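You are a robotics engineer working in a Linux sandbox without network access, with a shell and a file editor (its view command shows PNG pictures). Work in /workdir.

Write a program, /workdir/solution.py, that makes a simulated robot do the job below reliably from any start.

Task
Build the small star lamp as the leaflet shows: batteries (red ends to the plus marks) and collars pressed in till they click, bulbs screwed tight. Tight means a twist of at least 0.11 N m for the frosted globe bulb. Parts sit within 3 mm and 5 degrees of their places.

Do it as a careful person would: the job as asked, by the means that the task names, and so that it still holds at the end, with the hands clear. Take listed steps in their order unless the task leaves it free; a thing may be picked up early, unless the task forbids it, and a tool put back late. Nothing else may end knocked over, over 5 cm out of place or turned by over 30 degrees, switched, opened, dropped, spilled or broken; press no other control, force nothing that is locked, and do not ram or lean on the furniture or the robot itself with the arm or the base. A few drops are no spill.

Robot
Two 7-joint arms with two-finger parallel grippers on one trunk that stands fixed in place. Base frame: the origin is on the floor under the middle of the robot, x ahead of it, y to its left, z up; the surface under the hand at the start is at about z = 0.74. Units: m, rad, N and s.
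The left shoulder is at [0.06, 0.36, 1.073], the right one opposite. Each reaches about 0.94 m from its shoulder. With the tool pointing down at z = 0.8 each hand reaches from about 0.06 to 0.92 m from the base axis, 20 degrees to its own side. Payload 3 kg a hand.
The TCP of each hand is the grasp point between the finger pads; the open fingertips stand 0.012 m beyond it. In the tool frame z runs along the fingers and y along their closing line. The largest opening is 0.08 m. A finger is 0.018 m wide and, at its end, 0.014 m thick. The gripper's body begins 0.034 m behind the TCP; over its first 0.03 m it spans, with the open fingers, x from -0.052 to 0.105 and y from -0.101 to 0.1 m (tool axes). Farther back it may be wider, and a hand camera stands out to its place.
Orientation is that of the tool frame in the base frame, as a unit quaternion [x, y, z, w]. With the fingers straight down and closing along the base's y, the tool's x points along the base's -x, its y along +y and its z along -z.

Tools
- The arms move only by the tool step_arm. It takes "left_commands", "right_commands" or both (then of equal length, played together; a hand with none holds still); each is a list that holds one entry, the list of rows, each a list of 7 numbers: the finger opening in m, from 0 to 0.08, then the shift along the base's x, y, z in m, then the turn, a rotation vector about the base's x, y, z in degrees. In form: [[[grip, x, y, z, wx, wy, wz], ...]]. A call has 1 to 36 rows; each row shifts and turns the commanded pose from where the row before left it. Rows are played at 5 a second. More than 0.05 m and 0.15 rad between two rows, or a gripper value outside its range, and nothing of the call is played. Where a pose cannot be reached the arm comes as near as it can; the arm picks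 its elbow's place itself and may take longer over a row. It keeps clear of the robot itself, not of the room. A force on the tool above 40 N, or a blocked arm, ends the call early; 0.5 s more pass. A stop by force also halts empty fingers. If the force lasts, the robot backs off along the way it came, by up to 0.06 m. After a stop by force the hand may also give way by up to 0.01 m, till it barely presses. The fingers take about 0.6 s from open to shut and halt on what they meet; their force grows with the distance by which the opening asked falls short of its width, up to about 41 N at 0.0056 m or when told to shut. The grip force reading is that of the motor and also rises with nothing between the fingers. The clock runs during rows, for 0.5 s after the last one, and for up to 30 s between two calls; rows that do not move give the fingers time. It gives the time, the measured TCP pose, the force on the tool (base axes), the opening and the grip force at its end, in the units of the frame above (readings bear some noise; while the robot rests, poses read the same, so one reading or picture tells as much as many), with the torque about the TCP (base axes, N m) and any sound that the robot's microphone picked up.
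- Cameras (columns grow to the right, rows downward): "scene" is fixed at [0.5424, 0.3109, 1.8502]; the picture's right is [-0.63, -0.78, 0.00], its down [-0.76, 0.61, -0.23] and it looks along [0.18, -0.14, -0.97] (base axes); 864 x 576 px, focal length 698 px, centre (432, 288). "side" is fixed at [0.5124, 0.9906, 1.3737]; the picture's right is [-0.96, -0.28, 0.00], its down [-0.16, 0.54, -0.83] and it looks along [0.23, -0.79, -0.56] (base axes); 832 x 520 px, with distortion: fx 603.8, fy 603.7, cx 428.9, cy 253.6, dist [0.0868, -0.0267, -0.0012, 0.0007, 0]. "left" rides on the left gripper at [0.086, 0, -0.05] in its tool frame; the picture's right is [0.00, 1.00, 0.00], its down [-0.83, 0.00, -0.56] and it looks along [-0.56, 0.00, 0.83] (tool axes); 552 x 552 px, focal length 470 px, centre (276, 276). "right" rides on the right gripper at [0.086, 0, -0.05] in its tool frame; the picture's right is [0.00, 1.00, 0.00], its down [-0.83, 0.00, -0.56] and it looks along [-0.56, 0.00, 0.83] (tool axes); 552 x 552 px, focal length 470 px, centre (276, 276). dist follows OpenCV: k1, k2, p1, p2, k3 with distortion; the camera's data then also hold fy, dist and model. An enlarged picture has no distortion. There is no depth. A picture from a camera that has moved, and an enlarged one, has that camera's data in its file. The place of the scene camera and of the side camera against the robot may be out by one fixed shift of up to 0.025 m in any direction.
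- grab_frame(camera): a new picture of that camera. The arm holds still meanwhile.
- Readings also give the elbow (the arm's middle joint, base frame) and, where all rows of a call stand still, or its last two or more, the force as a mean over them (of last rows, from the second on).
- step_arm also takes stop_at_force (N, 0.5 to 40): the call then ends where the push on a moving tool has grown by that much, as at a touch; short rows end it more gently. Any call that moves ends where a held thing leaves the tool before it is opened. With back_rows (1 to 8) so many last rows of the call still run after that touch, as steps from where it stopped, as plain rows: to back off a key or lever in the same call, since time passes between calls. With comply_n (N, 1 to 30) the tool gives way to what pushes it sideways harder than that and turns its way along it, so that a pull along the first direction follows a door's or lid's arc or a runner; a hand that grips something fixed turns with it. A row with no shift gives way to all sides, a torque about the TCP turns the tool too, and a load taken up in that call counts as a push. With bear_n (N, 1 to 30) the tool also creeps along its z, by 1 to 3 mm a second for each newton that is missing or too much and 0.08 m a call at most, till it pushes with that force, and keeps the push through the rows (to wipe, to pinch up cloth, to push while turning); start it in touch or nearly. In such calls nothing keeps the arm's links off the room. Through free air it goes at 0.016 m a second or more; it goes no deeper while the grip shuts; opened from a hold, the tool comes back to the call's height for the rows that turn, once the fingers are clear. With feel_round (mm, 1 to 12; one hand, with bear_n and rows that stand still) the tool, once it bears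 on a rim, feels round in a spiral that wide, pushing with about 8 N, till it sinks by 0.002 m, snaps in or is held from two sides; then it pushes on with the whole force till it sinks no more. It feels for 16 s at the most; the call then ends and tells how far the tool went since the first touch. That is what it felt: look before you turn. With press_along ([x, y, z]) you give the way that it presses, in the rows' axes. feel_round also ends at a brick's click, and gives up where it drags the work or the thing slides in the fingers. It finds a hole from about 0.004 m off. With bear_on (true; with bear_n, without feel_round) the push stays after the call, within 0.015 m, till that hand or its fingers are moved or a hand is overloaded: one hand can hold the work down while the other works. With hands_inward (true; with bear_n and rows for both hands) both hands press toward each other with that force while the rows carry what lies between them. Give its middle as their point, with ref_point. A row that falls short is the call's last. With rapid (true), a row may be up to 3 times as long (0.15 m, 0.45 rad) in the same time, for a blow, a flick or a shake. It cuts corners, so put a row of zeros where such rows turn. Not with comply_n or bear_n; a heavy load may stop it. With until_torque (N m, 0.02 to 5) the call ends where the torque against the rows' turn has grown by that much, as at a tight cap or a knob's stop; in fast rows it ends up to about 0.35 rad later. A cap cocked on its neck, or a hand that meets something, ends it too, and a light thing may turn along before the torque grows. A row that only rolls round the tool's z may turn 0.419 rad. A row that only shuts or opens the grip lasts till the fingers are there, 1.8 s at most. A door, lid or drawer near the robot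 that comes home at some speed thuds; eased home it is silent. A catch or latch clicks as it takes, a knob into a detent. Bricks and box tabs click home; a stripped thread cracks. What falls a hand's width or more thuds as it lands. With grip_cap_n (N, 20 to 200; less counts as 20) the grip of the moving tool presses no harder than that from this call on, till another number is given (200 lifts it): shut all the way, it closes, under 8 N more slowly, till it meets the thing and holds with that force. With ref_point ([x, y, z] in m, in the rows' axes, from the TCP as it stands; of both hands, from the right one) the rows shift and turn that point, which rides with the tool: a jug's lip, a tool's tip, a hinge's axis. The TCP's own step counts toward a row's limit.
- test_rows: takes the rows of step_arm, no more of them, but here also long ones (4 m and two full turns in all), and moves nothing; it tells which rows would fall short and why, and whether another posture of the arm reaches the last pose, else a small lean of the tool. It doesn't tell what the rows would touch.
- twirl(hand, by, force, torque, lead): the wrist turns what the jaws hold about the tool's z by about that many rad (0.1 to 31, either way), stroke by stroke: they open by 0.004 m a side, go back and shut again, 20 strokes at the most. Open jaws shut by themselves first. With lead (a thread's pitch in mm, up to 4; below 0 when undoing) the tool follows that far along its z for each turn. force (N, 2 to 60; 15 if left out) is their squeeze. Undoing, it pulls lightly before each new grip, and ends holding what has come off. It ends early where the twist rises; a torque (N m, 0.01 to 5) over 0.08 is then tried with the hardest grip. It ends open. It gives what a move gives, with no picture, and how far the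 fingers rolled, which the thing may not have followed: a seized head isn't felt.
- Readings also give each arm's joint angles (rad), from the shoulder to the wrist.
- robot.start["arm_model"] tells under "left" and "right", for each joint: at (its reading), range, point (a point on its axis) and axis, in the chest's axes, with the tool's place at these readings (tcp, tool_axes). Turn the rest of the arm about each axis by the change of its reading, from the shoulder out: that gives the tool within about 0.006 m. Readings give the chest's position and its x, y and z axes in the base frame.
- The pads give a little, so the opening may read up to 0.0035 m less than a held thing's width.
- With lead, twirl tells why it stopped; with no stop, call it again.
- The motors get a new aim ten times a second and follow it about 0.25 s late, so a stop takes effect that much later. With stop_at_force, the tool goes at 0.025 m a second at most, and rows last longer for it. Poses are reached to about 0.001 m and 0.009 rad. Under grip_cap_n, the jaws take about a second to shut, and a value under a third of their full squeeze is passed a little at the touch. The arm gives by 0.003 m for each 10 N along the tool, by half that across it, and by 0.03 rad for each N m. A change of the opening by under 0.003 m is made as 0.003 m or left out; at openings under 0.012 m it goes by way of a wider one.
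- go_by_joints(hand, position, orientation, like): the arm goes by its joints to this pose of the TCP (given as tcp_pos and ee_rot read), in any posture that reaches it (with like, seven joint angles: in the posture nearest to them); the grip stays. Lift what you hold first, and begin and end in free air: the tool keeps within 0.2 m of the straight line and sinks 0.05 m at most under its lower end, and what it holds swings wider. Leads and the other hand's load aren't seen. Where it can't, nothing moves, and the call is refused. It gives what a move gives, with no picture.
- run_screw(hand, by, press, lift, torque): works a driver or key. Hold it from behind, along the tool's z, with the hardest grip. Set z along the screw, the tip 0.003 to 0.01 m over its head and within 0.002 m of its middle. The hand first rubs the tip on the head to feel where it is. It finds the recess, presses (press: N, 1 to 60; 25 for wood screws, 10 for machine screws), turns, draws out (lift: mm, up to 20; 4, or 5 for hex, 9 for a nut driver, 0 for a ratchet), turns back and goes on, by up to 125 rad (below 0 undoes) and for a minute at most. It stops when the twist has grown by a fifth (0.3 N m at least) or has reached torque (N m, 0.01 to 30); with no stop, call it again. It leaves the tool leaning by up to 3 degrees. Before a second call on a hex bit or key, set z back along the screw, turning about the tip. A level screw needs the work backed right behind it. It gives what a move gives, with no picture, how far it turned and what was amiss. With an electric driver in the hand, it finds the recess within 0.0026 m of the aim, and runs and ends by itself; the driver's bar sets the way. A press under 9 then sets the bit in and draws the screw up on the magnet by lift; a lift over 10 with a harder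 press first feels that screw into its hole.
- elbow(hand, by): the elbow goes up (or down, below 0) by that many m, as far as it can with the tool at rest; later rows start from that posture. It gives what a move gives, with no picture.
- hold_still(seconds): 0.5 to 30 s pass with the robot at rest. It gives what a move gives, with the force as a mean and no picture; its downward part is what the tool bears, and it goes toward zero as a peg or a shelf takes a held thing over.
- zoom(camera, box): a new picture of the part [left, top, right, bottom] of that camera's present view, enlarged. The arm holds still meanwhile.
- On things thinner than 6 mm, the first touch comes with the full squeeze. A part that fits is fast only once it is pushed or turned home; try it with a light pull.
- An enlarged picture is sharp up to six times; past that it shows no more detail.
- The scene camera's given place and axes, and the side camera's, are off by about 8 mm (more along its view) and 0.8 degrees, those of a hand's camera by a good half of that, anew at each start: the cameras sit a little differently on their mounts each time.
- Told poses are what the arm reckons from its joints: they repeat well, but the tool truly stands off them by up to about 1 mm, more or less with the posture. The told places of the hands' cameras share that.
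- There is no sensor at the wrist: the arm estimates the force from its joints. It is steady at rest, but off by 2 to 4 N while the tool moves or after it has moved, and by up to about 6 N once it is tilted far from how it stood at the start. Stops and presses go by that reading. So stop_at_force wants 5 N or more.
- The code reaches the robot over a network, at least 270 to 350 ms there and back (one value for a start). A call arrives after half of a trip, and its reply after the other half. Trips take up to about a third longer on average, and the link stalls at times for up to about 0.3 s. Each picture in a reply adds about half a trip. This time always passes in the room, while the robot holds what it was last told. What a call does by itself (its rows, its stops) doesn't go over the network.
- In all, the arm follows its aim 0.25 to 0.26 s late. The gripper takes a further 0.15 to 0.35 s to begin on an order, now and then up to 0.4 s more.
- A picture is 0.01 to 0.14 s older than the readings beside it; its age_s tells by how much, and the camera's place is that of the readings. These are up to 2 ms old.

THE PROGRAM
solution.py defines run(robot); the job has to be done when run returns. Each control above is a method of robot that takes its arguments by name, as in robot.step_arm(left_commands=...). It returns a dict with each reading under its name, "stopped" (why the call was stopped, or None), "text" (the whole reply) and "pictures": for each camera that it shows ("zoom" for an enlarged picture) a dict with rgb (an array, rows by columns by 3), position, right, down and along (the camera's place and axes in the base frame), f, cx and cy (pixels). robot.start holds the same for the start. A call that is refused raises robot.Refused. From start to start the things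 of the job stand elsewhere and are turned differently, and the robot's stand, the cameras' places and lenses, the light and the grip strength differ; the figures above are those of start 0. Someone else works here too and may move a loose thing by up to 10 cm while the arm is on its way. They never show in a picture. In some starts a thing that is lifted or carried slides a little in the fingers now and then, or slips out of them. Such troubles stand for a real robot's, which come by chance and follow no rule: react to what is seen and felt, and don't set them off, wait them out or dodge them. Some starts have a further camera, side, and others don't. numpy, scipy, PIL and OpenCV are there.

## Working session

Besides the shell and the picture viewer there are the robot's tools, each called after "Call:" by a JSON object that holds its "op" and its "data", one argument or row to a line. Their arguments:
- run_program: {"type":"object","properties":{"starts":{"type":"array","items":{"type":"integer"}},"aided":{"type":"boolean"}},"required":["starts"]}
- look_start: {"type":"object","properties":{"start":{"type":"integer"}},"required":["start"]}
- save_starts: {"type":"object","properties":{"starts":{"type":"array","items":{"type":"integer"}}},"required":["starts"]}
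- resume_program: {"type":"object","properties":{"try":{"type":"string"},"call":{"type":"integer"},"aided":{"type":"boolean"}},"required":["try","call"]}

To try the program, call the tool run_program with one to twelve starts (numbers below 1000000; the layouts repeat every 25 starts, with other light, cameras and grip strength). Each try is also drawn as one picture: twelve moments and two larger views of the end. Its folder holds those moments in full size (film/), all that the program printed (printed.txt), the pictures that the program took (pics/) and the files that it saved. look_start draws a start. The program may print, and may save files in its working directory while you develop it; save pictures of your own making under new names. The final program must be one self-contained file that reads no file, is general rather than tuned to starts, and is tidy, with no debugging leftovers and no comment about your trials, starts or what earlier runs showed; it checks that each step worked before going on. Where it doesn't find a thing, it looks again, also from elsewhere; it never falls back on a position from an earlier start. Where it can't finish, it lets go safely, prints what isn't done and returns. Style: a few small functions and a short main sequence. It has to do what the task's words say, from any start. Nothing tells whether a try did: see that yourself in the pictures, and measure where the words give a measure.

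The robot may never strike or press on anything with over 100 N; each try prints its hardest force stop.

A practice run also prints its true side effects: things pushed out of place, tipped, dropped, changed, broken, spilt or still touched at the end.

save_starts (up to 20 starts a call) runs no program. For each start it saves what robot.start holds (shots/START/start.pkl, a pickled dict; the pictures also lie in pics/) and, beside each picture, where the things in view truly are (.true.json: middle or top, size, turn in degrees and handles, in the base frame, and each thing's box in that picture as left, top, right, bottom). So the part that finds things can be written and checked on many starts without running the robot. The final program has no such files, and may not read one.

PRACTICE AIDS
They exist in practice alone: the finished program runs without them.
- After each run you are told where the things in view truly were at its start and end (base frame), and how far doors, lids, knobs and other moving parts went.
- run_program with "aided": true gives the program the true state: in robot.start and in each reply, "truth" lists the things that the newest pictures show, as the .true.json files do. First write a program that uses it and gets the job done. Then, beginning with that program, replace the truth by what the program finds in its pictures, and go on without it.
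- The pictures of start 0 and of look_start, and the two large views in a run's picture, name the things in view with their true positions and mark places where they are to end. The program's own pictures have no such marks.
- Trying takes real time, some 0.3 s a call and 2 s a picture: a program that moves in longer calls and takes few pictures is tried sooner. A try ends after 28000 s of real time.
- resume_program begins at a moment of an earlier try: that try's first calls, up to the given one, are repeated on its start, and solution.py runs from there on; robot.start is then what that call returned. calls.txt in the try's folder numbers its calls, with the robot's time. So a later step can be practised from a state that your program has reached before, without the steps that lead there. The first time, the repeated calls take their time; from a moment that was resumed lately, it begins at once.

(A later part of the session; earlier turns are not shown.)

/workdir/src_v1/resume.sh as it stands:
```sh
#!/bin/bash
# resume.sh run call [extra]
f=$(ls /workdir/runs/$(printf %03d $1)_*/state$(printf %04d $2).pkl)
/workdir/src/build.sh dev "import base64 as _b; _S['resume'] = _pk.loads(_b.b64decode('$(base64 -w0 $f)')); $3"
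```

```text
truly, at the end (base frame, m): black star pan middle [0.669, 0.134, 0.762], turned -95.0 degrees; copper star face middle [0.659, 0.124, 0.78], turned -167.0 degrees; blue battery middle [0.671, 0.134, 0.756], turned -95.0 degrees; brass collar middle [0.593, 0.097, 0.777], turned -99.0 degrees; brass collar middle [0.673, 0.063, 0.777], turned -80.0 degrees; brass collar middle [0.73, 0.129, 0.777], turned -62.0 degrees; brass collar middle [0.601, 0.184, 0.777], turned -51.0 degrees; frosted globe bulb middle [0.593, 0.097, 0.797], turned -76.0 degrees; frosted globe bulb middle [0.601, 0.184, 0.797], turned -66.0 degrees; frosted globe bulb middle [0.673, 0.063, 0.797], turned -72.0 degrees; frosted globe bulb middle [0.685, 0.203, 0.797], turned -70.0 degrees; frosted globe bulb middle [0.73, 0.129, 0.797], turned -72.0 degrees; gingerbread fence middle [0.699, -0.397, 0.77], turned -90.0 degrees; flat-topped fir biscuit middle [0.749, -0.402, 0.785], turned -90.0 degrees; gingerbread man middle [0.699, -0.5, 0.785], turned -90.0 degrees; battery rest middle [0.62, -0.06, 0.744], turned -72.0 degrees
e [595.9 180.8 817.0] [0.0 0.0 0.0] q 0.99
[ 554.1 c305]     twist 185 tq 0.14 before [595.9 180.8 817.0] [0.0 0.0 0.0] q 0.99
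[ 556.1 c307]     twist 8 tq 0.12 before [659.8 141.2 737.6] [0.0 0.0 2.7] q 0.92
[ 558.0 c309]     twist 8 tq 0.39 before [659.7 141.1 737.6] [0.0 0.0 2.7] q 0.92
[ 558.0 c310]     snug [656.3 136.5 737.9] [0.0 0.0 -2.3] q 0.93
[ 561.7 c313]   v88 lamp [654.1 135.9 740.8] [0.0 0.0 -2.1] q 0.87
[ 561.7 c313]   v88 bulb 2 height 69.05 off [-0.   0.4 69. ] q 0.75 truth [0.596, 0.182, 0.797] yaw -63.0 tilt 0
[ 561.7 c313] == tighten_bulb [3] wall 1414
[ 568.2 c315]   v89 lamp [654.2 136.4 740.7] [0.0 0.0 -2.1] q 1.00
[ 568.2 c315]   v89 bulb 3 height 77.03 off [-0.3 -0.1 77. ] q 1.00 truth [0.592, 0.095, 0.806] yaw -74.0 tilt 0
[ 576.9 c318]     twist 295 tq -0.17 before [592.4 94.8 817.0] [0.0 0.0 0.0] q 1.00
[ 587.8 c322]     twist 295 tq 0.13 before [592.4 94.8 817.0] [0.0 0.0 0.0] q 1.00
[ 600.4 c326]     twist 295 tq 0.01 before [592.4 94.8 817.0] [0.0 0.0 0.0] q 1.00
[ 610.6 c330]     twist 185 tq 0.02 before [592.4 94.8 817.0] [0.0 0.0 0.0] q 1.00
[ 612.5 c332]     twist 8 tq 0.23 before [655.0 135.1 739.9] [0.0 0.0 -2.2] q 0.72
[ 614.4 c334]     twist 8 tq 0.55 before [655.0 135.2 739.9] [0.0 0.0 -2.2] q 0.73
[ 614.4 c335]     snug [657.7 134.9 739.9] [0.0 0.0 -4.9] q 0.73
[ 618.7 c338]   v93 lamp [656.8 135.7 740.7] [0.0 0.0 -4.7] q 1.00
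[ 618.7 c338]   v93 bulb 3 height 69.1 off [ 0.2  0.2 69.1] q 0.86 truth [0.593, 0.098, 0.797] yaw -76.0 tilt 0
[ 618.7 c338] == tighten_bulb [4] wall 1571
[ 625.4 c340]   v94 lamp [656.2 135.4 741.1] [0.0 0.0 -4.7] q 0.95
[ 625.4 c340]   v94 bulb 4 height 77.06 off [-0.  -0.  77.1] q 1.00 truth [0.673, 0.064, 0.806] yaw -72.0 tilt 0
[ 633.0 c343]     twist 295 tq -0.07 before [673.3 63.1 817.1] [0.0 0.0 0.0] q 1.00
[ 643.5 c347]     twist 295 tq -0.13 before [673.3 63.1 817.1] [0.0 0.0 0.0] q 1.00
[ 653.9 c351]     twist 295 tq 0.04 before [673.3 63.1 817.1] [0.0 0.0 0.0] q 1.00
[ 665.0 c355]     twist 185 tq 0.05 before [673.3 63.1 817.1] [0.0 0.0 0.0] q 1.00
[ 667.1 c357]     twist 8 tq 0.10 before [658.9 135.2 738.0] [0.0 0.0 -5.1] q 0.87
[ 669.0 c359]     twist 8 tq 0.61 before [658.9 135.3 737.9] [0.0 0.0 -5.1] q 0.87
[ 669.0 c360]     snug [658.9 135.2 738.0] [0.0 0.0 -5.1] q 0.87
[ 672.8 c363]   v98 lamp [656.5 134.8 740.5] [0.0 0.0 -5.0] q 1.00
[ 672.8 c363]   v98 bulb 4 height 69.01 off [-0.   0.3 69. ] q 0.76 truth [0.673, 0.063, 0.797] yaw -72.0 tilt 0
[ 679.6 c365] end wall 1718

start 14: the program ran to its end; ended at 680 s after 389 calls; force stops 0; side effects: none; picture: runs/025_start14/film.png
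truly, at the start (base frame, m): black star pan middle [0.797, 0.148, 0.762], turned -94.0 degrees; copper star face middle [0.777, 0.462, 0.753], turned -83.0 degrees; blue battery middle [0.63, -0.048, 0.753], turned -89.0 degrees; blue battery middle [0.671, -0.047, 0.753], turned -89.0 degrees; brass collar middle [0.728, -0.06, 0.747], turned -102.0 degrees; brass collar middle [0.729, -0.131, 0.747], turned -85.0 degrees; brass collar middle [0.731, -0.199, 0.747], turned -110.0 degrees; brass collar middle [0.592, -0.132, 0.747], turned -67.0 degrees; brass collar middle [0.673, -0.199, 0.747], turned -60.0 degrees; frosted globe bulb middle [0.866, -0.062, 0.773], turned -92.0 degrees; frosted globe bulb middle [0.863, -0.13, 0.773], turned -92.0 degrees; frosted globe bulb middle [0.861, -0.198, 0.773], turned -92.0 degrees; frosted globe bulb middle [0.801, -0.093, 0.773], turned -92.0 degrees; frosted globe bulb middle [0.798, -0.161, 0.773], turned -92.0 degrees; gingerbread fence middle [0.699, -0.397, 0.77], turned -90.0 degrees; flat-topped fir biscuit middle [0.749, -0.402, 0.785], turned -90.0 degrees
truly, at the end (base frame, m): black star pan middle [0.668, 0.149, 0.762], turned -92.0 degrees; copper star face middle [0.668, 0.148, 0.779], turned -92.0 degrees; blue battery middle [0.641, 0.15, 0.756], turned -92.0 degrees; blue battery middle [0.67, 0.149, 0.756], turned -92.0 degrees; brass collar middle [0.594, 0.107, 0.777], turned -93.0 degrees; brass collar middle [0.676, 0.078, 0.777], turned -77.0 degrees; brass collar middle [0.68, 0.219, 0.777], turned -76.0 degrees; brass collar middle [0.597, 0.194, 0.777], turned -51.0 degrees; brass collar middle [0.729, 0.147, 0.777], turned -12.0 degrees; frosted globe bulb middle [0.594, 0.107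, 0.797], turned -78.0 degrees; frosted globe bulb middle [0.676, 0.078, 0.797], turned -79.0 degrees; frosted globe bulb middle [0.597, 0.194, 0.797], turned -63.0 degrees; frosted globe bulb middle [0.729, 0.147, 0.797], turned -80.0 degrees; frosted globe bulb middle [0.68, 0.219, 0.797], turned -112.0 degrees; gingerbread fence middle [0.699, -0.397, 0.77], turned -90.0 degrees; flat-topped fir biscuit middle [0.749, -0.402, 0.785], turned -90.0 degrees
 0.797] yaw -63.0 tilt 0
[ 563.1 c329] == tighten_bulb [3] wall 1466
[ 569.4 c331]   v95 lamp [656.1 148.9 740.1] [0.0 0.0 -1.1] q 0.96
[ 569.4 c331]   v95 bulb 3 height 77.45 off [-0.3 -1.  77.5] q 0.97 truth [0.595, 0.106, 0.806] yaw -77.0 tilt 0
[ 576.5 c334]     twist 295 tq 0.18 before [594.9 105.4 817.5] [0.0 0.0 0.0] q 0.97
[ 586.6 c338]     twist 295 tq 0.24 before [594.9 105.4 817.5] [0.0 0.0 0.0] q 0.97
[ 597.5 c342]     twist 295 tq 0.17 before [594.9 105.4 817.5] [0.0 0.0 0.0] q 0.97
[ 607.7 c346]      l [0.3] [0.5952, 0.1058, 0.8069] f [0.3, 2.0, -0.3] tq 0.33 op 0.0327 the torque grew by the amount asked; the commanded pose is now the measured one  
[ 607.7 c346]     twist 185 tq 0.33 before [594.9 105.4 817.5] [0.0 0.0 0.0] q 0.97
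[ 609.4 c348]     twist 8 tq 0.33 before [656.3 151.0 738.8] [0.0 0.0 -1.2] q 0.71
[ 611.1 c350]     twist 8 tq 0.32 before [656.1 151.1 738.6] [0.0 0.0 -1.1] q 0.66
[ 612.9 c352]     twist 8 tq 0.25 before [656.2 150.9 738.9] [0.0 0.0 -1.2] q 0.69
[ 614.6 c354]     twist 8 tq 0.29 before [655.6 150.3 739.9] [0.0 0.0 -1.2] q 0.71
[ 616.3 c356]     twist 8 tq 0.41 before [655.8 150.2 740.0] [0.0 0.0 -1.3] q 0.73
[ 618.0 c358]     twist 8 tq 0.69 before [655.7 150.2 740.0] [0.0 0.0 -1.3] q 0.73
[ 618.0 c359]     snug [655.7 150.2 739.9] [0.0 0.0 -1.4] q 0.73
[ 621.5 c362]   v103 lamp [655.3 148.7 740.0] [0.0 0.0 -1.3] q 1.00
[ 621.5 c362]   v103 bulb 3 height 69.45 off [ 0.5  0.6 69.4] q 0.76 truth [0.595, 0.107, 0.797] yaw -78.0 tilt 0
[ 621.5 c362] == tighten_bulb [4] wall 1630
[ 628.0 c364]   v104 lamp [655.5 148.5 741.4] [0.0 0.0 -1.4] q 0.95
[ 628.0 c364]   v104 bulb 4 height 77.72 off [ 0.1 -0.8 77.7] q 0.99 truth [0.677, 0.078, 0.806] yaw -79.0 tilt 0
[ 635.2 c367]     twist 295 tq 0.21 before [676.7 76.7 817.7] [0.0 0.0 0.0] q 0.99
[ 646.8 c371]     twist 295 tq 0.14 before [676.7 76.7 817.7] [0.0 0.0 0.0] q 0.99
[ 657.1 c375]     twist 295 tq 0.21 before [676.7 76.7 817.7] [0.0 0.0 0.0] q 0.99
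[ 666.2 c379]     twist 185 tq 0.30 before [676.7 76.7 817.7] [0.0 0.0 0.0] q 0.99
[ 667.9 c381]     twist 8 tq 0.25 before [656.1 151.7 738.4] [0.0 0.0 -1.5] q 0.88
[ 669.6 c383]     twist 8 tq 0.62 before [656.2 151.7 738.4] [0.0 0.0 -1.5] q 0.88
[ 669.6 c384]     snug [656.1 151.7 738.5] [0.0 0.0 -1.6] q 0.88
[ 673.3 c387]   v108 lamp [655.1 149.5 740.0] [0.0 0.0 -1.6] q 0.94
[ 673.3 c387]   v108 bulb 4 height 69.24 off [ 0.3  0.6 69.2] q 0.64 truth [0.676, 0.078, 0.797] yaw -79.0 tilt 0
[ 679.5 c389] end wall 1767

start 15: the program ran to its end; ended at 660 s after 374 calls; force stops 0; side effects: none; picture: runs/025_start15/film.png
truly, at the start (base frame, m): black star pan middle [0.769, 0.124, 0.762], turned -86.0 degrees; copper star face middle [0.812, 0.417, 0.753], turned -97.0 degrees; blue battery middle [0.587, -0.062, 0.753], turned -87.0 degrees; blue battery middle [0.628, -0.06, 0.753], turned -87.0 degrees; brass collar middle [0.732, -0.071, 0.747], turned -71.0 degrees; brass collar middle [0.707, -0.138, 0.747], turned -82.0 degrees; brass collar middle [0.72, -0.192, 0.747], turned -61.0 degrees; brass collar middle [0.587, -0.149, 0.747], turned -84.0 degrees; brass collar middle [0.65, -0.256, 0.747], turned -106.0 degrees; frosted globe bulb middle [0.869, -0.07, 0.773], turned -73.0 degrees; frosted globe bulb middle [0.888, -0.136, 0.773], turned -73.0 degrees; frosted globe bulb middle [0.908, -0.201, 0.773], turned -73.0 degrees; frosted globe bulb middle [0.817, -0.121, 0.773], turned -73.0 degrees; frosted globe bulb middle [0.837, -0.186, 0.773], turned -73.0 degrees; battery rest middle [0.608, -0.06, 0.744], turned -87.0 degrees; gingerbread fence middle [0.699, -0.397, 0.77], turned -90.0 degrees
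truly, at the end (base frame, m): black star pan middle [0.678, 0.137, 0.762], turned -104.0 degrees; copper star face middle [0.666, 0.129, 0.779], turned -176.0 degrees; blue battery middle [0.652, 0.144, 0.756], turned -104.0 degrees; blue battery middle [0.68, 0.137, 0.756], turned -104.0 degrees; brass collar middle [0.597, 0.113, 0.777], turned -76.0 degrees; brass collar middle [0.618, 0.198, 0.777], turned -70.0 degrees; brass collar middle [0.705, 0.203, 0.777], turned -51.0 degrees; brass collar middle [0.67, 0.067, 0.777], turned -93.0 degrees; brass collar middle [0.737, 0.122, 0.777], turned -98.0 degrees; frosted globe bulb middle [0.618, 0.198, 0.797], turned -67.0 degrees; frosted globe bulb middle [0.67, 0.067, 0.797], turned -72.0 degrees; frosted globe bulb middle [0.597, 0.113, 0.797], turned -63.0 degrees; frosted globe bulb middle [0.737, 0.122, 0.797], turned -73.0 degrees; frosted globe bulb middle [0.705, 0.203, 0.797], turned -62.0 degrees; gingerbread fence middle [0.699, -0.397, 0.77], turned -90.0 degrees; flat-topped fir biscuit middle [0.749, -0.402, 0.785], turned -90.0 degrees
ommanded pose is now the measured one  
[ 539.6 c314]     twist 185 tq 0.18 before [594.5 186.9 817.3] [0.0 0.0 0.0] q 1.00
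[ 541.3 c316]     twist 8 tq 0.30 before [653.9 144.1 737.4] [0.0 0.0 -0.2] q 0.91
[ 543.0 c318]     twist 8 tq 0.62 before [653.9 144.2 737.3] [0.0 0.0 -0.2] q 0.91
[ 543.0 c319]     snug [653.1 143.5 737.4] [0.0 0.0 -1.8] q 0.90
[ 546.5 c322]   v89 lamp [653.0 142.4 740.0] [0.0 0.0 -1.9] q 0.85
[ 546.5 c322]   v89 bulb 2 height 69.14 off [ 0.1  0.8 69.1] q 0.69 truth [0.594, 0.189, 0.797] yaw -54.0 tilt 0
[ 546.5 c322] == tighten_bulb [3] wall 1365
[ 553.0 c324]   v90 lamp [652.9 143.3 740.0] [0.0 0.0 -1.9] q 1.00
[ 553.0 c324]   v90 bulb 3 height 77.3 off [-0.3 -0.9 77.3] q 1.00 truth [0.592, 0.102, 0.806] yaw -50.0 tilt 0
[ 560.7 c327]     twist 295 tq 0.17 before [591.1 100.9 817.3] [0.0 0.0 0.0] q 1.00
[ 573.3 c331]     twist 295 tq 0.07 before [591.1 100.9 817.3] [0.0 0.0 0.0] q 1.00
[ 585.2 c335]     twist 295 tq 0.11 before [591.1 100.9 817.3] [0.0 0.0 0.0] q 1.00
[ 595.3 c339]     twist 185 tq 0.26 before [591.1 100.9 817.3] [0.0 0.0 0.0] q 1.00
[ 597.0 c341]     twist 8 tq 0.20 before [651.8 142.7 738.3] [0.0 0.0 -2.1] q 0.73
[ 598.7 c343]     twist 8 tq 0.61 before [651.8 142.7 738.4] [0.0 0.0 -2.1] q 0.73
[ 598.7 c344]     snug [656.7 137.7 738.2] [0.0 0.0 -7.9] q 0.64
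[ 602.1 c347]   v94 lamp [656.8 137.6 740.1] [0.0 0.0 -7.9] q 1.00
[ 602.1 c347]   v94 bulb 3 height 69.21 off [ 0.3  0.5 69.2] q 0.81 truth [0.592, 0.103, 0.797] yaw -56.0 tilt 0
[ 602.1 c347] == tighten_bulb [4] wall 1512
[ 608.6 c349]   v95 lamp [656.7 138.0 741.2] [0.0 0.0 -7.9] q 0.93
[ 608.6 c349]   v95 bulb 4 height 77.55 off [-0.  -0.5 77.6] q 1.00 truth [0.67, 0.065, 0.806] yaw -65.0 tilt 0
[ 615.2 c352]     twist 295 tq 0.19 before [669.6 64.4 817.6] [0.0 0.0 0.0] q 1.00
[ 625.7 c356]     twist 295 tq 0.18 before [669.6 64.4 817.6] [0.0 0.0 0.0] q 1.00
[ 636.2 c360]     twist 295 tq 0.01 before [669.6 64.4 817.6] [0.0 0.0 0.0] q 1.00
[ 646.5 c364]     twist 185 tq 0.29 before [669.6 64.4 817.6] [0.0 0.0 0.0] q 1.00
[ 648.2 c366]     twist 8 tq 0.17 before [656.4 137.8 737.8] [0.0 0.0 -8.2] q 0.87
[ 649.9 c368]     twist 8 tq 0.28 before [656.3 137.8 737.7] [0.0 0.0 -8.2] q 0.87
[ 649.9 c369]     snug [665.6 140.6 738.0] [0.0 0.0 -14.2] q 0.74
[ 653.5 c372]   v99 lamp [665.6 140.3 740.4] [0.0 0.0 -14.4] q 0.81
[ 653.5 c372]   v99 bulb 4 height 69.37 off [ 0.3  0.5 69.4] q 0.67 truth [0.67, 0.067, 0.797] yaw -72.0 tilt 0
[ 659.8 c374] end wall 1655
```

```bash
cd /workdir; ls; ls runs | tail -30; wc -l src/*.py; cat src/build.sh; cat src/resume.sh
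```

```text
dev
pics
runs
shots
solution.py
src
src_v1
start0
view
009_start0
010_start0
011_start0
012_start0
013_start0
014_start0
015_start0
016_start0
017_start0
018_start0
019_start0
020_start0
021_start0
022_start0
023_start1
023_start2
023_start3
024_start3
025_start10
025_start11
025_start12
025_start13
025_start14
025_start15
025_start4
025_start5
025_start6
025_start7
025_start8
025_start9
  346 src/a_vision.py
  151 src/b_hand.py
  528 src/c_job.py
   92 src/z_hook.py
 1117 total
#!/bin/bash
# build.sh [dev [extra]] 
cd /workdir/src
if [ "$1" = dev ]; then cat a_vision.py b_hand.py c_job.py z_hook.py > ../solution.py; [ -n "$2" ] && echo "$2" >> ../solution.py; else cat a_vision.py b_hand.py c_job.py > ../solution.py; fi
cd ..; python3 -m pyflakes solution.py 2>/dev/null; python3 -c "import solution"; wc -l solution.py
#!/bin/bash
# resume.sh run call [extra]
f=$(ls /workdir/runs/$1/state$(printf %04d $2).pkl)
/workdir/src/build.sh dev "import base64 as _b; _S['resume'] = _pk.loads(_b.b64decode('$(base64 -w0 $f)')); $3"
```

```bash
cd /workdir; cat src/a_vision.py
```

```text
"""Builds the small star lamp: batteries, face, collars and bulbs, in the leaflet's order."""
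from collections import namedtuple
from copy import copy

import cv2
import numpy as np
from scipy.ndimage import map_coordinates
from scipy.optimize import least_squares
from scipy.spatial.transform import Rotation

MM = 0.001
DEG = np.pi / 180
TABLE = 0.74
UP = np.array([0.0, 0.0, 1.0])
FIFTHS = np.arange(5) * 72 * DEG


# ---------------------------------------------------------------- poses, as 4 x 4 matrices

def frame(position=(0, 0, 0), turn=(0, 0, 0)):
    pose = np.eye(4)
    pose[:3, :3] = Rotation.from_rotvec(turn).as_matrix()
    pose[:3, 3] = position
    return pose


def apply(pose, points):
    return np.asarray(points) @ pose[:3, :3].T + pose[:3, 3]


def shifted(pose, shift):
    return frame(shift) @ pose


def yaw_of(pose):
    return np.arctan2(pose[1, 0], pose[0, 0])


def turn_of(matrix):
    return Rotation.from_matrix(matrix[:3, :3]).as_rotvec()


def weighed(pose, length, angle):
    """How far the pose is from none, in these units."""
    return np.r_[pose[:3, 3] / length, turn_of(pose) / angle]


def level(angles):
    """Horizontal unit vectors at these angles."""
    return np.stack([np.cos(angles), np.sin(angles), np.zeros_like(angles)], -1)


def apart(a, b):
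    """Horizontal distance between two points."""
    return np.hypot(a[0] - b[0], a[1] - b[1])


def wrapped(angle, period=2 * np.pi):
    return (angle + period / 2) % period - period / 2


# ---------------------------------------------------------------- pictures

class View:
    """A hand camera's picture, white-balanced, with the camera's corrected pose."""

    def __init__(self, picture, mount, gains):
        axes = np.array([picture[key] for key in ("right", "down", "along")]).T
        self.told = frame(picture["position"], turn_of(axes))
        self.camera = self.told @ mount
        self.focal, self.centre = picture["f"], np.array([picture["cx"], picture["cy"]]) - 0.5
        r, g, b = cv2.split(cv2.GaussianBlur(np.float32(picture["rgb"] * gains), (0, 0), 0.8) + 4)
        self.red, self.yellow, self.light = np.log(r / g), np.log(g / b), g / 128
        self.brassy = (g - b) / np.maximum(g - 34, 25) + 0.6 * np.clip((g - 200) / 50, 0, 1)
        self.shades = (self.red, self.yellow, self.brassy, b / 128, (r - b) / 128)
        self.clear = np.ones(g.shape, bool)

    def project(self, points, camera=None):
        camera = self.camera if camera is None else camera
        seen = (points - camera[:3, 3]) @ camera[:3, :3]
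        return seen[..., :2] / np.maximum(seen[..., 2:], MM) * self.focal + self.centre

    def hide_below(self, points):
        """Rules out the picture's rows from these points down, where the fingers and their load are."""
        self.clear[max(0, int(np.min(self.project(points)[..., 1])) - 6):] = False

    def hide(self, kind, pose):
        """Rules out what the held part covers."""
        if kind is FACE:
            self.clear &= cv2.dilate(np.uint8(is_copper(self)), np.ones((7, 7))) == 0
        else:
            self.hide_below(apply(pose, [[-25 * MM, 0, -7 * MM] if kind is BATTERY else [-17 * MM, 0, -9 * MM],
                                         [0, 0, -40 * MM * (kind is BULB)]]))

    def whole(self):
        view = copy(self)
        view.clear = np.ones_like(self.clear)
        return view

    def without(self, centres, radius):
        """The view less what balls of that radius cover."""
        view, clear = copy(self), np.uint8(self.clear)
        for centre in centres:
            rim = self.project(centre + radius * BALL)
            cv2.fillConvexPoly(clear, cv2.convexHull(np.int32(np.clip(rim, -5000, 5000))), 0)
        view.clear = clear > 0
        return view

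    def sample(self, image, pixels):
        return map_coordinates(np.float32(image), [pixels[..., 1], pixels[..., 0]], order=1)

    def plan(self, mask, height):
        """The mask laid on the table's grid at that height: 1 in it, -1 off it, 0 where unseen."""
        pixels = np.float32(self.project(GRID + height * UP))
        return cv2.remap(np.float32((2.0 * mask - 1) * self.clear), pixels, None, cv2.INTER_LINEAR)


def white_balance(picture):
    """Channel gains that give the wooden table its usual colour."""
    view = View(picture, np.eye(4), np.ones(3))
    wood = (abs(view.red - 0.23) < 0.17) & (abs(view.yellow - 0.5) < 0.17)
    return np.exp([0.23 - np.median(view.red[wood]), 0, np.median(view.yellow[wood]) - 0.5])


BALL = np.vstack([np.cos(rise) * level(np.arange(0, 360, 20) * DEG) + np.sin(rise) * UP for rise in np.arange(-80, 90, 20) * DEG])
CELL = 2.5 * MM
GRID = np.stack(np.meshgrid(np.arange(0.45, 1.0, CELL), np.arange(-0.5, 0.75, CELL), [0.0], indexing="ij"), -1)[:, :, 0]


def is_brass(view):
    rims = cv2.morphologyEx(np.uint8(view.brassy > 0.68), cv2.MORPH_OPEN, np.ones((2, 2)))
    outlines = cv2.findContours(rims, cv2.RETR_EXTERNAL, cv2.CHAIN_APPROX_SIMPLE)[0]
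    return cv2.drawContours(rims, [cv2.convexHull(outline) for outline in outlines], -1, 1, -1) > 0


def is_copper(view):
    return view.red > 0.4


def is_lamp(view):
    return is_copper(view) | (view.yellow < 0.27)


def is_white(view):
    return (abs(view.yellow) < 0.25) & (view.light > 0.7)


def is_blue(view):
    return (view.yellow < -0.15) & (view.red < -0.1)


def is_red(view):
    return (view.red > 0.55) & (view.yellow < 0.3)


# ---------------------------------------------------------------- shapes
# A shape gives the edges seen from an eye, one row for each sample: point, outward direction,
# tangent, and the blend of View.shades that drops on crossing the edge outward.

REDDER, YELLOWER, BRASSIER, WHITER, COOLER = np.diag([1.0, 1.0, 1.0, 1.0, -1.0])

SOCKET_SPREAD, SOCKET_TOP = 74.2 * MM, 45 * MM
SOCKETS = SOCKET_SPREAD * level(FIFTHS)
SLOTS = np.array([[14.5, 0, 16], [-14.5, 0, 16]]) * MM
PLUS_MARKS = np.array([[14.5, -36.2, 6], [-14.5, -36.2, 6]]) * MM
PAN_STAR, PAN_WALL = (142 * MM, 70 * MM), 35 * MM
FACE_STAR, FACE_SEAT = (133 * MM, 65.7 * MM), 27 * MM
GLOBE = 17.5 * MM


def edges(points, outward, tangents, blend):
    return np.hstack([points, outward, tangents, np.tile(blend, (len(points), 1))])


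def moved(rows, pose):
    turn = pose[:3, :3].T
    return np.hstack([apply(pose, rows[:, :3]), rows[:, 3:6] @ turn, rows[:, 6:9] @ turn, rows[:, 9:]])


def circle(radius, height, blend, count=36):
    outward = level(np.arange(count) * 2 * np.pi / count)
    return edges(radius * outward + height * UP, outward, np.cross(UP, outward), blend)


def star_corners(tip, notch):
    return level(np.arange(10) * 36 * DEG) * np.tile([tip, notch], 5)[:, None]


def star(size, blend, count=16):
    corners = star_corners(*size)
    sides = np.roll(corners, -1, 0) - corners
    points = (corners[:, None] + np.linspace(0.08, 0.92, count)[:, None] * sides[:, None]).reshape(-1, 3)
    tangents = np.repeat(sides / np.linalg.norm(sides[0]), count, 0)
    return edges(points, np.cross(tangents, UP), tangents, blend)


def facing(rows, eye):
    return ((eye - rows[:, :3]) * rows[:, 3:6]).sum(1) > 0


def prism(outline, bottom, top, eye):
    """The outline's silhouette when drawn up from bottom to top and seen from above."""
    rows = outline.copy()
    rows[:, 2] = np.where(facing(outline, eye), bottom, top)
    return rows


def flanks(radius, heights, eye, blend):
    """The two straight sides of an upright cylinder."""
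    spread = np.arccos(min(1.0, radius / np.hypot(*eye[:2])))
    outward = np.repeat(level(np.arctan2(eye[1], eye[0]) + np.array([-spread, spread])), len(heights), 0)
    return edges(radius * outward + np.tile(heights, 2)[:, None] * UP, outward, np.tile(UP, (len(outward), 1)), blend)


def socket_shape(eye):
    return np.vstack([circle(10.65 * MM, 44.7 * MM, WHITER), circle(7.27 * MM, 44.6 * MM, -WHITER)])


def lamp_shape(eye):
    return np.vstack([prism(star(PAN_STAR, COOLER), 0.6 * MM, PAN_WALL, eye)]
                     + [moved(socket_shape(eye - place), frame(place)) for place in SOCKETS])


def hole(radius, blend, count):
    rows = circle(radius, 0, blend, count)
    rows[:, 3:6] *= -1
    return rows


def face_shape(eye):
    holes = [moved(hole(11.7 * MM, REDDER, 24), frame(place)) for place in SOCKETS]
    return prism(np.vstack([star(FACE_STAR, REDDER, 32)] + holes), 0, 3 * MM, eye)


def collar_shape(eye):
    bottom, top = -7 * MM, 5.8 * MM
    bore = prism(hole(11 * MM, BRASSIER, 40), bottom, top, eye)
    other_end = bore[:, :2] + (eye[:2] - bore[:, :2]) * (bottom + top - 2 * bore[:, 2:3]) / (eye[2] - bore[:, 2:3])
    return np.vstack([prism(circle(15.4 * MM, 0, BRASSIER, 60), bottom, top, eye), bore[np.hypot(*other_end.T) < 10.5 * MM]])


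def globe_shape(eye):
    distance = np.linalg.norm(eye)
    axis = np.cross(UP, eye)
    toward = frame(turn=axis / np.linalg.norm(axis) * np.arccos(eye[2] / distance))
    ring = circle(GLOBE * np.sqrt(1 - (GLOBE / distance) ** 2), GLOBE ** 2 / distance, 0.5 * WHITER - YELLOWER, 72)
    return moved(ring, toward)


def battery_shape(eye):
    """The battery lies along x, its red end ahead."""
    laid = frame(turn=(0, -90 * DEG, 0))
    eye = apply(laid.T, eye)
    end, seam = circle(7 * MM, 24.7 * MM, COOLER), circle(7 * MM, -10.7 * MM, COOLER)
    end, seam = end[facing(end, eye) != (eye[2] > 25 * MM)], seam[facing(seam, eye)]
    seam[:, 3:6] = -UP
    return moved(np.vstack([end, seam, flanks(7 * MM, np.linspace(-8, 22, 16) * MM, eye, COOLER),
                            flanks(7 * MM, np.linspace(-22, -13, 5) * MM, eye, REDDER)]), laid)


def box(left, right, half):
    return np.array([[left, -half], [right, -half], [right, half], [left, half]]) * MM


class Kind:
    def __init__(self, name, shape, rest, heights, patches, yaws):
        self.name, self.shape, self.rest, self.heights, self.patches, self.yaws = name, shape, rest, heights, patches, yaws


LAMP = Kind("pan", lamp_shape, 0, (0, PAN_WALL), [(is_lamp, star_corners(*PAN_STAR))], np.arange(0, 72, 4) * DEG)
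FACE = Kind("face", face_shape, 0, (0, 3 * MM), [(is_copper, star_corners(*FACE_STAR))], np.arange(0, 72, 4) * DEG)
COLLAR = Kind("collar", collar_shape, 7 * MM, (-7 * MM, 7 * MM), [(is_brass, circle(15.5 * MM, 0, WHITER))], [0])
BULB = Kind("bulb", globe_shape, 43.8 * MM, (-4 * MM, 4 * MM), [(is_white, circle(GLOBE, 0, WHITER))], [0])
BATTERY = Kind("battery", battery_shape, 13 * MM, (-2 * MM, 2 * MM),
               [(is_blue, box(-25, 11, 7)), (is_red, box(11, 25, 7))], np.arange(0, 360, 12) * DEG)


# ---------------------------------------------------------------- finding and measuring things

def stencil(outline, yaw):
    """A filter that answers 1 to a patch of this outline: a band inside it less a band outside."""
    size = 2 * int(np.linalg.norm(outline[:, :2], axis=1).max() / CELL) + 13
    corners = outline[:, :2] @ frame(turn=yaw * UP)[:2, :2].T / CELL + size / 2
    fine = cv2.fillPoly(np.zeros((4 * size,) * 2, np.float32), [np.int32(4 * corners[:, ::-1])], 1)
    patch = cv2.resize(fine, (size, size), interpolation=cv2.INTER_AREA)
    bands = cv2.GaussianBlur(patch, (0, 0), 1.2) - cv2.GaussianBlur(patch, (0, 0), 2.5)
    return bands / (bands * (2 * patch - 1)).sum()


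def spot(view, kind, height, least=0.45):
    """Rough poses of the things of a kind that the view shows at that height, best first."""
    plans = [np.minimum(*[view.plan(mask(view), height + z) for z in kind.heights]) for mask, _ in kind.patches]
    scores = np.array([np.mean([cv2.filter2D(plan, -1, stencil(outline, yaw), borderType=cv2.BORDER_CONSTANT)
                                for plan, (_, outline) in zip(plans, kind.patches)], 0) for yaw in kind.yaws])
    best, poses = scores.max(0), []
    while best.max() > least and len(poses) < 12:
        cell = np.unravel_index(best.argmax(), best.shape)
        poses.append(frame(GRID[cell] + height * UP, kind.yaws[scores[:, cell[0], cell[1]].argmax()] * UP))
        best[np.linalg.norm(GRID - GRID[cell], axis=2) < 0.02] = 0
    return poses


def trace(view, shape, pose, reach):
    """Looks for each visible edge sample up to reach pixels to either side of where it is expected."""
    rows = shape(apply(np.linalg.inv(pose), view.camera[:3, 3]))
    pixels, outward, ahead = [view.project(apply(pose, rows[:, :3] + 1e-4 * way))
                              for way in (0, rows[:, 3:6], rows[:, 6:9])]
    normals = (ahead - pixels)[:, ::-1] * [1, -1]
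    normals *= (np.sign((normals * (outward - pixels)).sum(1)) / (np.linalg.norm(normals, axis=1) + 1e-9))[:, None]
    offsets = np.arange(-reach - 1, reach + 1.1, 0.5)
    line = pixels[:, None] + offsets[:, None] * normals[:, None]
    visible = view.sample(view.clear, line[:, [len(offsets) // 2 - 5, len(offsets) // 2 + 5]]).min(1) > 0.99
    rows, line, pixels, normals = rows[visible], line[visible], pixels[visible], normals[visible]
    profile = sum(view.sample(shade, line) * rows[:, [9 + k]] for k, shade in enumerate(view.shades))
    drop = (profile[:, :-2] - profile[:, 2:]) * (view.sample(view.clear, line) > 0.99)[:, 2:]
    peak = 1 + (drop * (1 - 0.5 * (offsets[1:-1] / reach) ** 2))[:, 1:-1].argmax(1)
    before, top, after = [drop[np.arange(len(drop)), peak + k] for k in (-1, 0, 1)]
    offset = offsets[peak + 1] + 0.25 * np.clip((before - after) / np.minimum(before - 2 * top + after, -1e-6), -2, 2)
    weights = np.clip((top - 0.015) / 0.03, 0, 1)
    return rows[:, :3], pixels + offset[:, None] * normals, normals * weights[:, None]


def misses(view, traced, pose, camera=None):
    points, found, normals = traced
    return ((view.project(apply(pose, points), camera) - found) * normals).sum(1)


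def refine(view, shape, pose, give, doubt=7 * MM):
    """Fits the pose to edges up to doubt away; give is the play in its six freedoms (mm, degrees).

    Returns the pose and the share of the visible edges that bear it out."""
    scale = np.array(give) * np.repeat([MM, DEG], 3)
    step = np.zeros(6)

    def stepped(step):
        return pose @ frame(*np.split(step * scale, 2))

    widest = max(6, doubt * view.focal / np.linalg.norm(pose[:3, 3] - view.camera[:3, 3]))
    for reach in np.geomspace(widest, 2, 5).round():
        traced = trace(view, shape, stepped(step), reach)
        if len(traced[0]) < 15:
            return pose, 0.0
        step = least_squares(lambda s: np.r_[misses(view, traced, stepped(s)), s], step,
                             loss="cauchy", f_scale=reach / 3, max_nfev=12).x
    sharp = np.linalg.norm(traced[2], axis=1) > 0.5
    return stepped(step), np.mean(sharp & (abs(misses(view, traced, stepped(step))) < 1.2))
```

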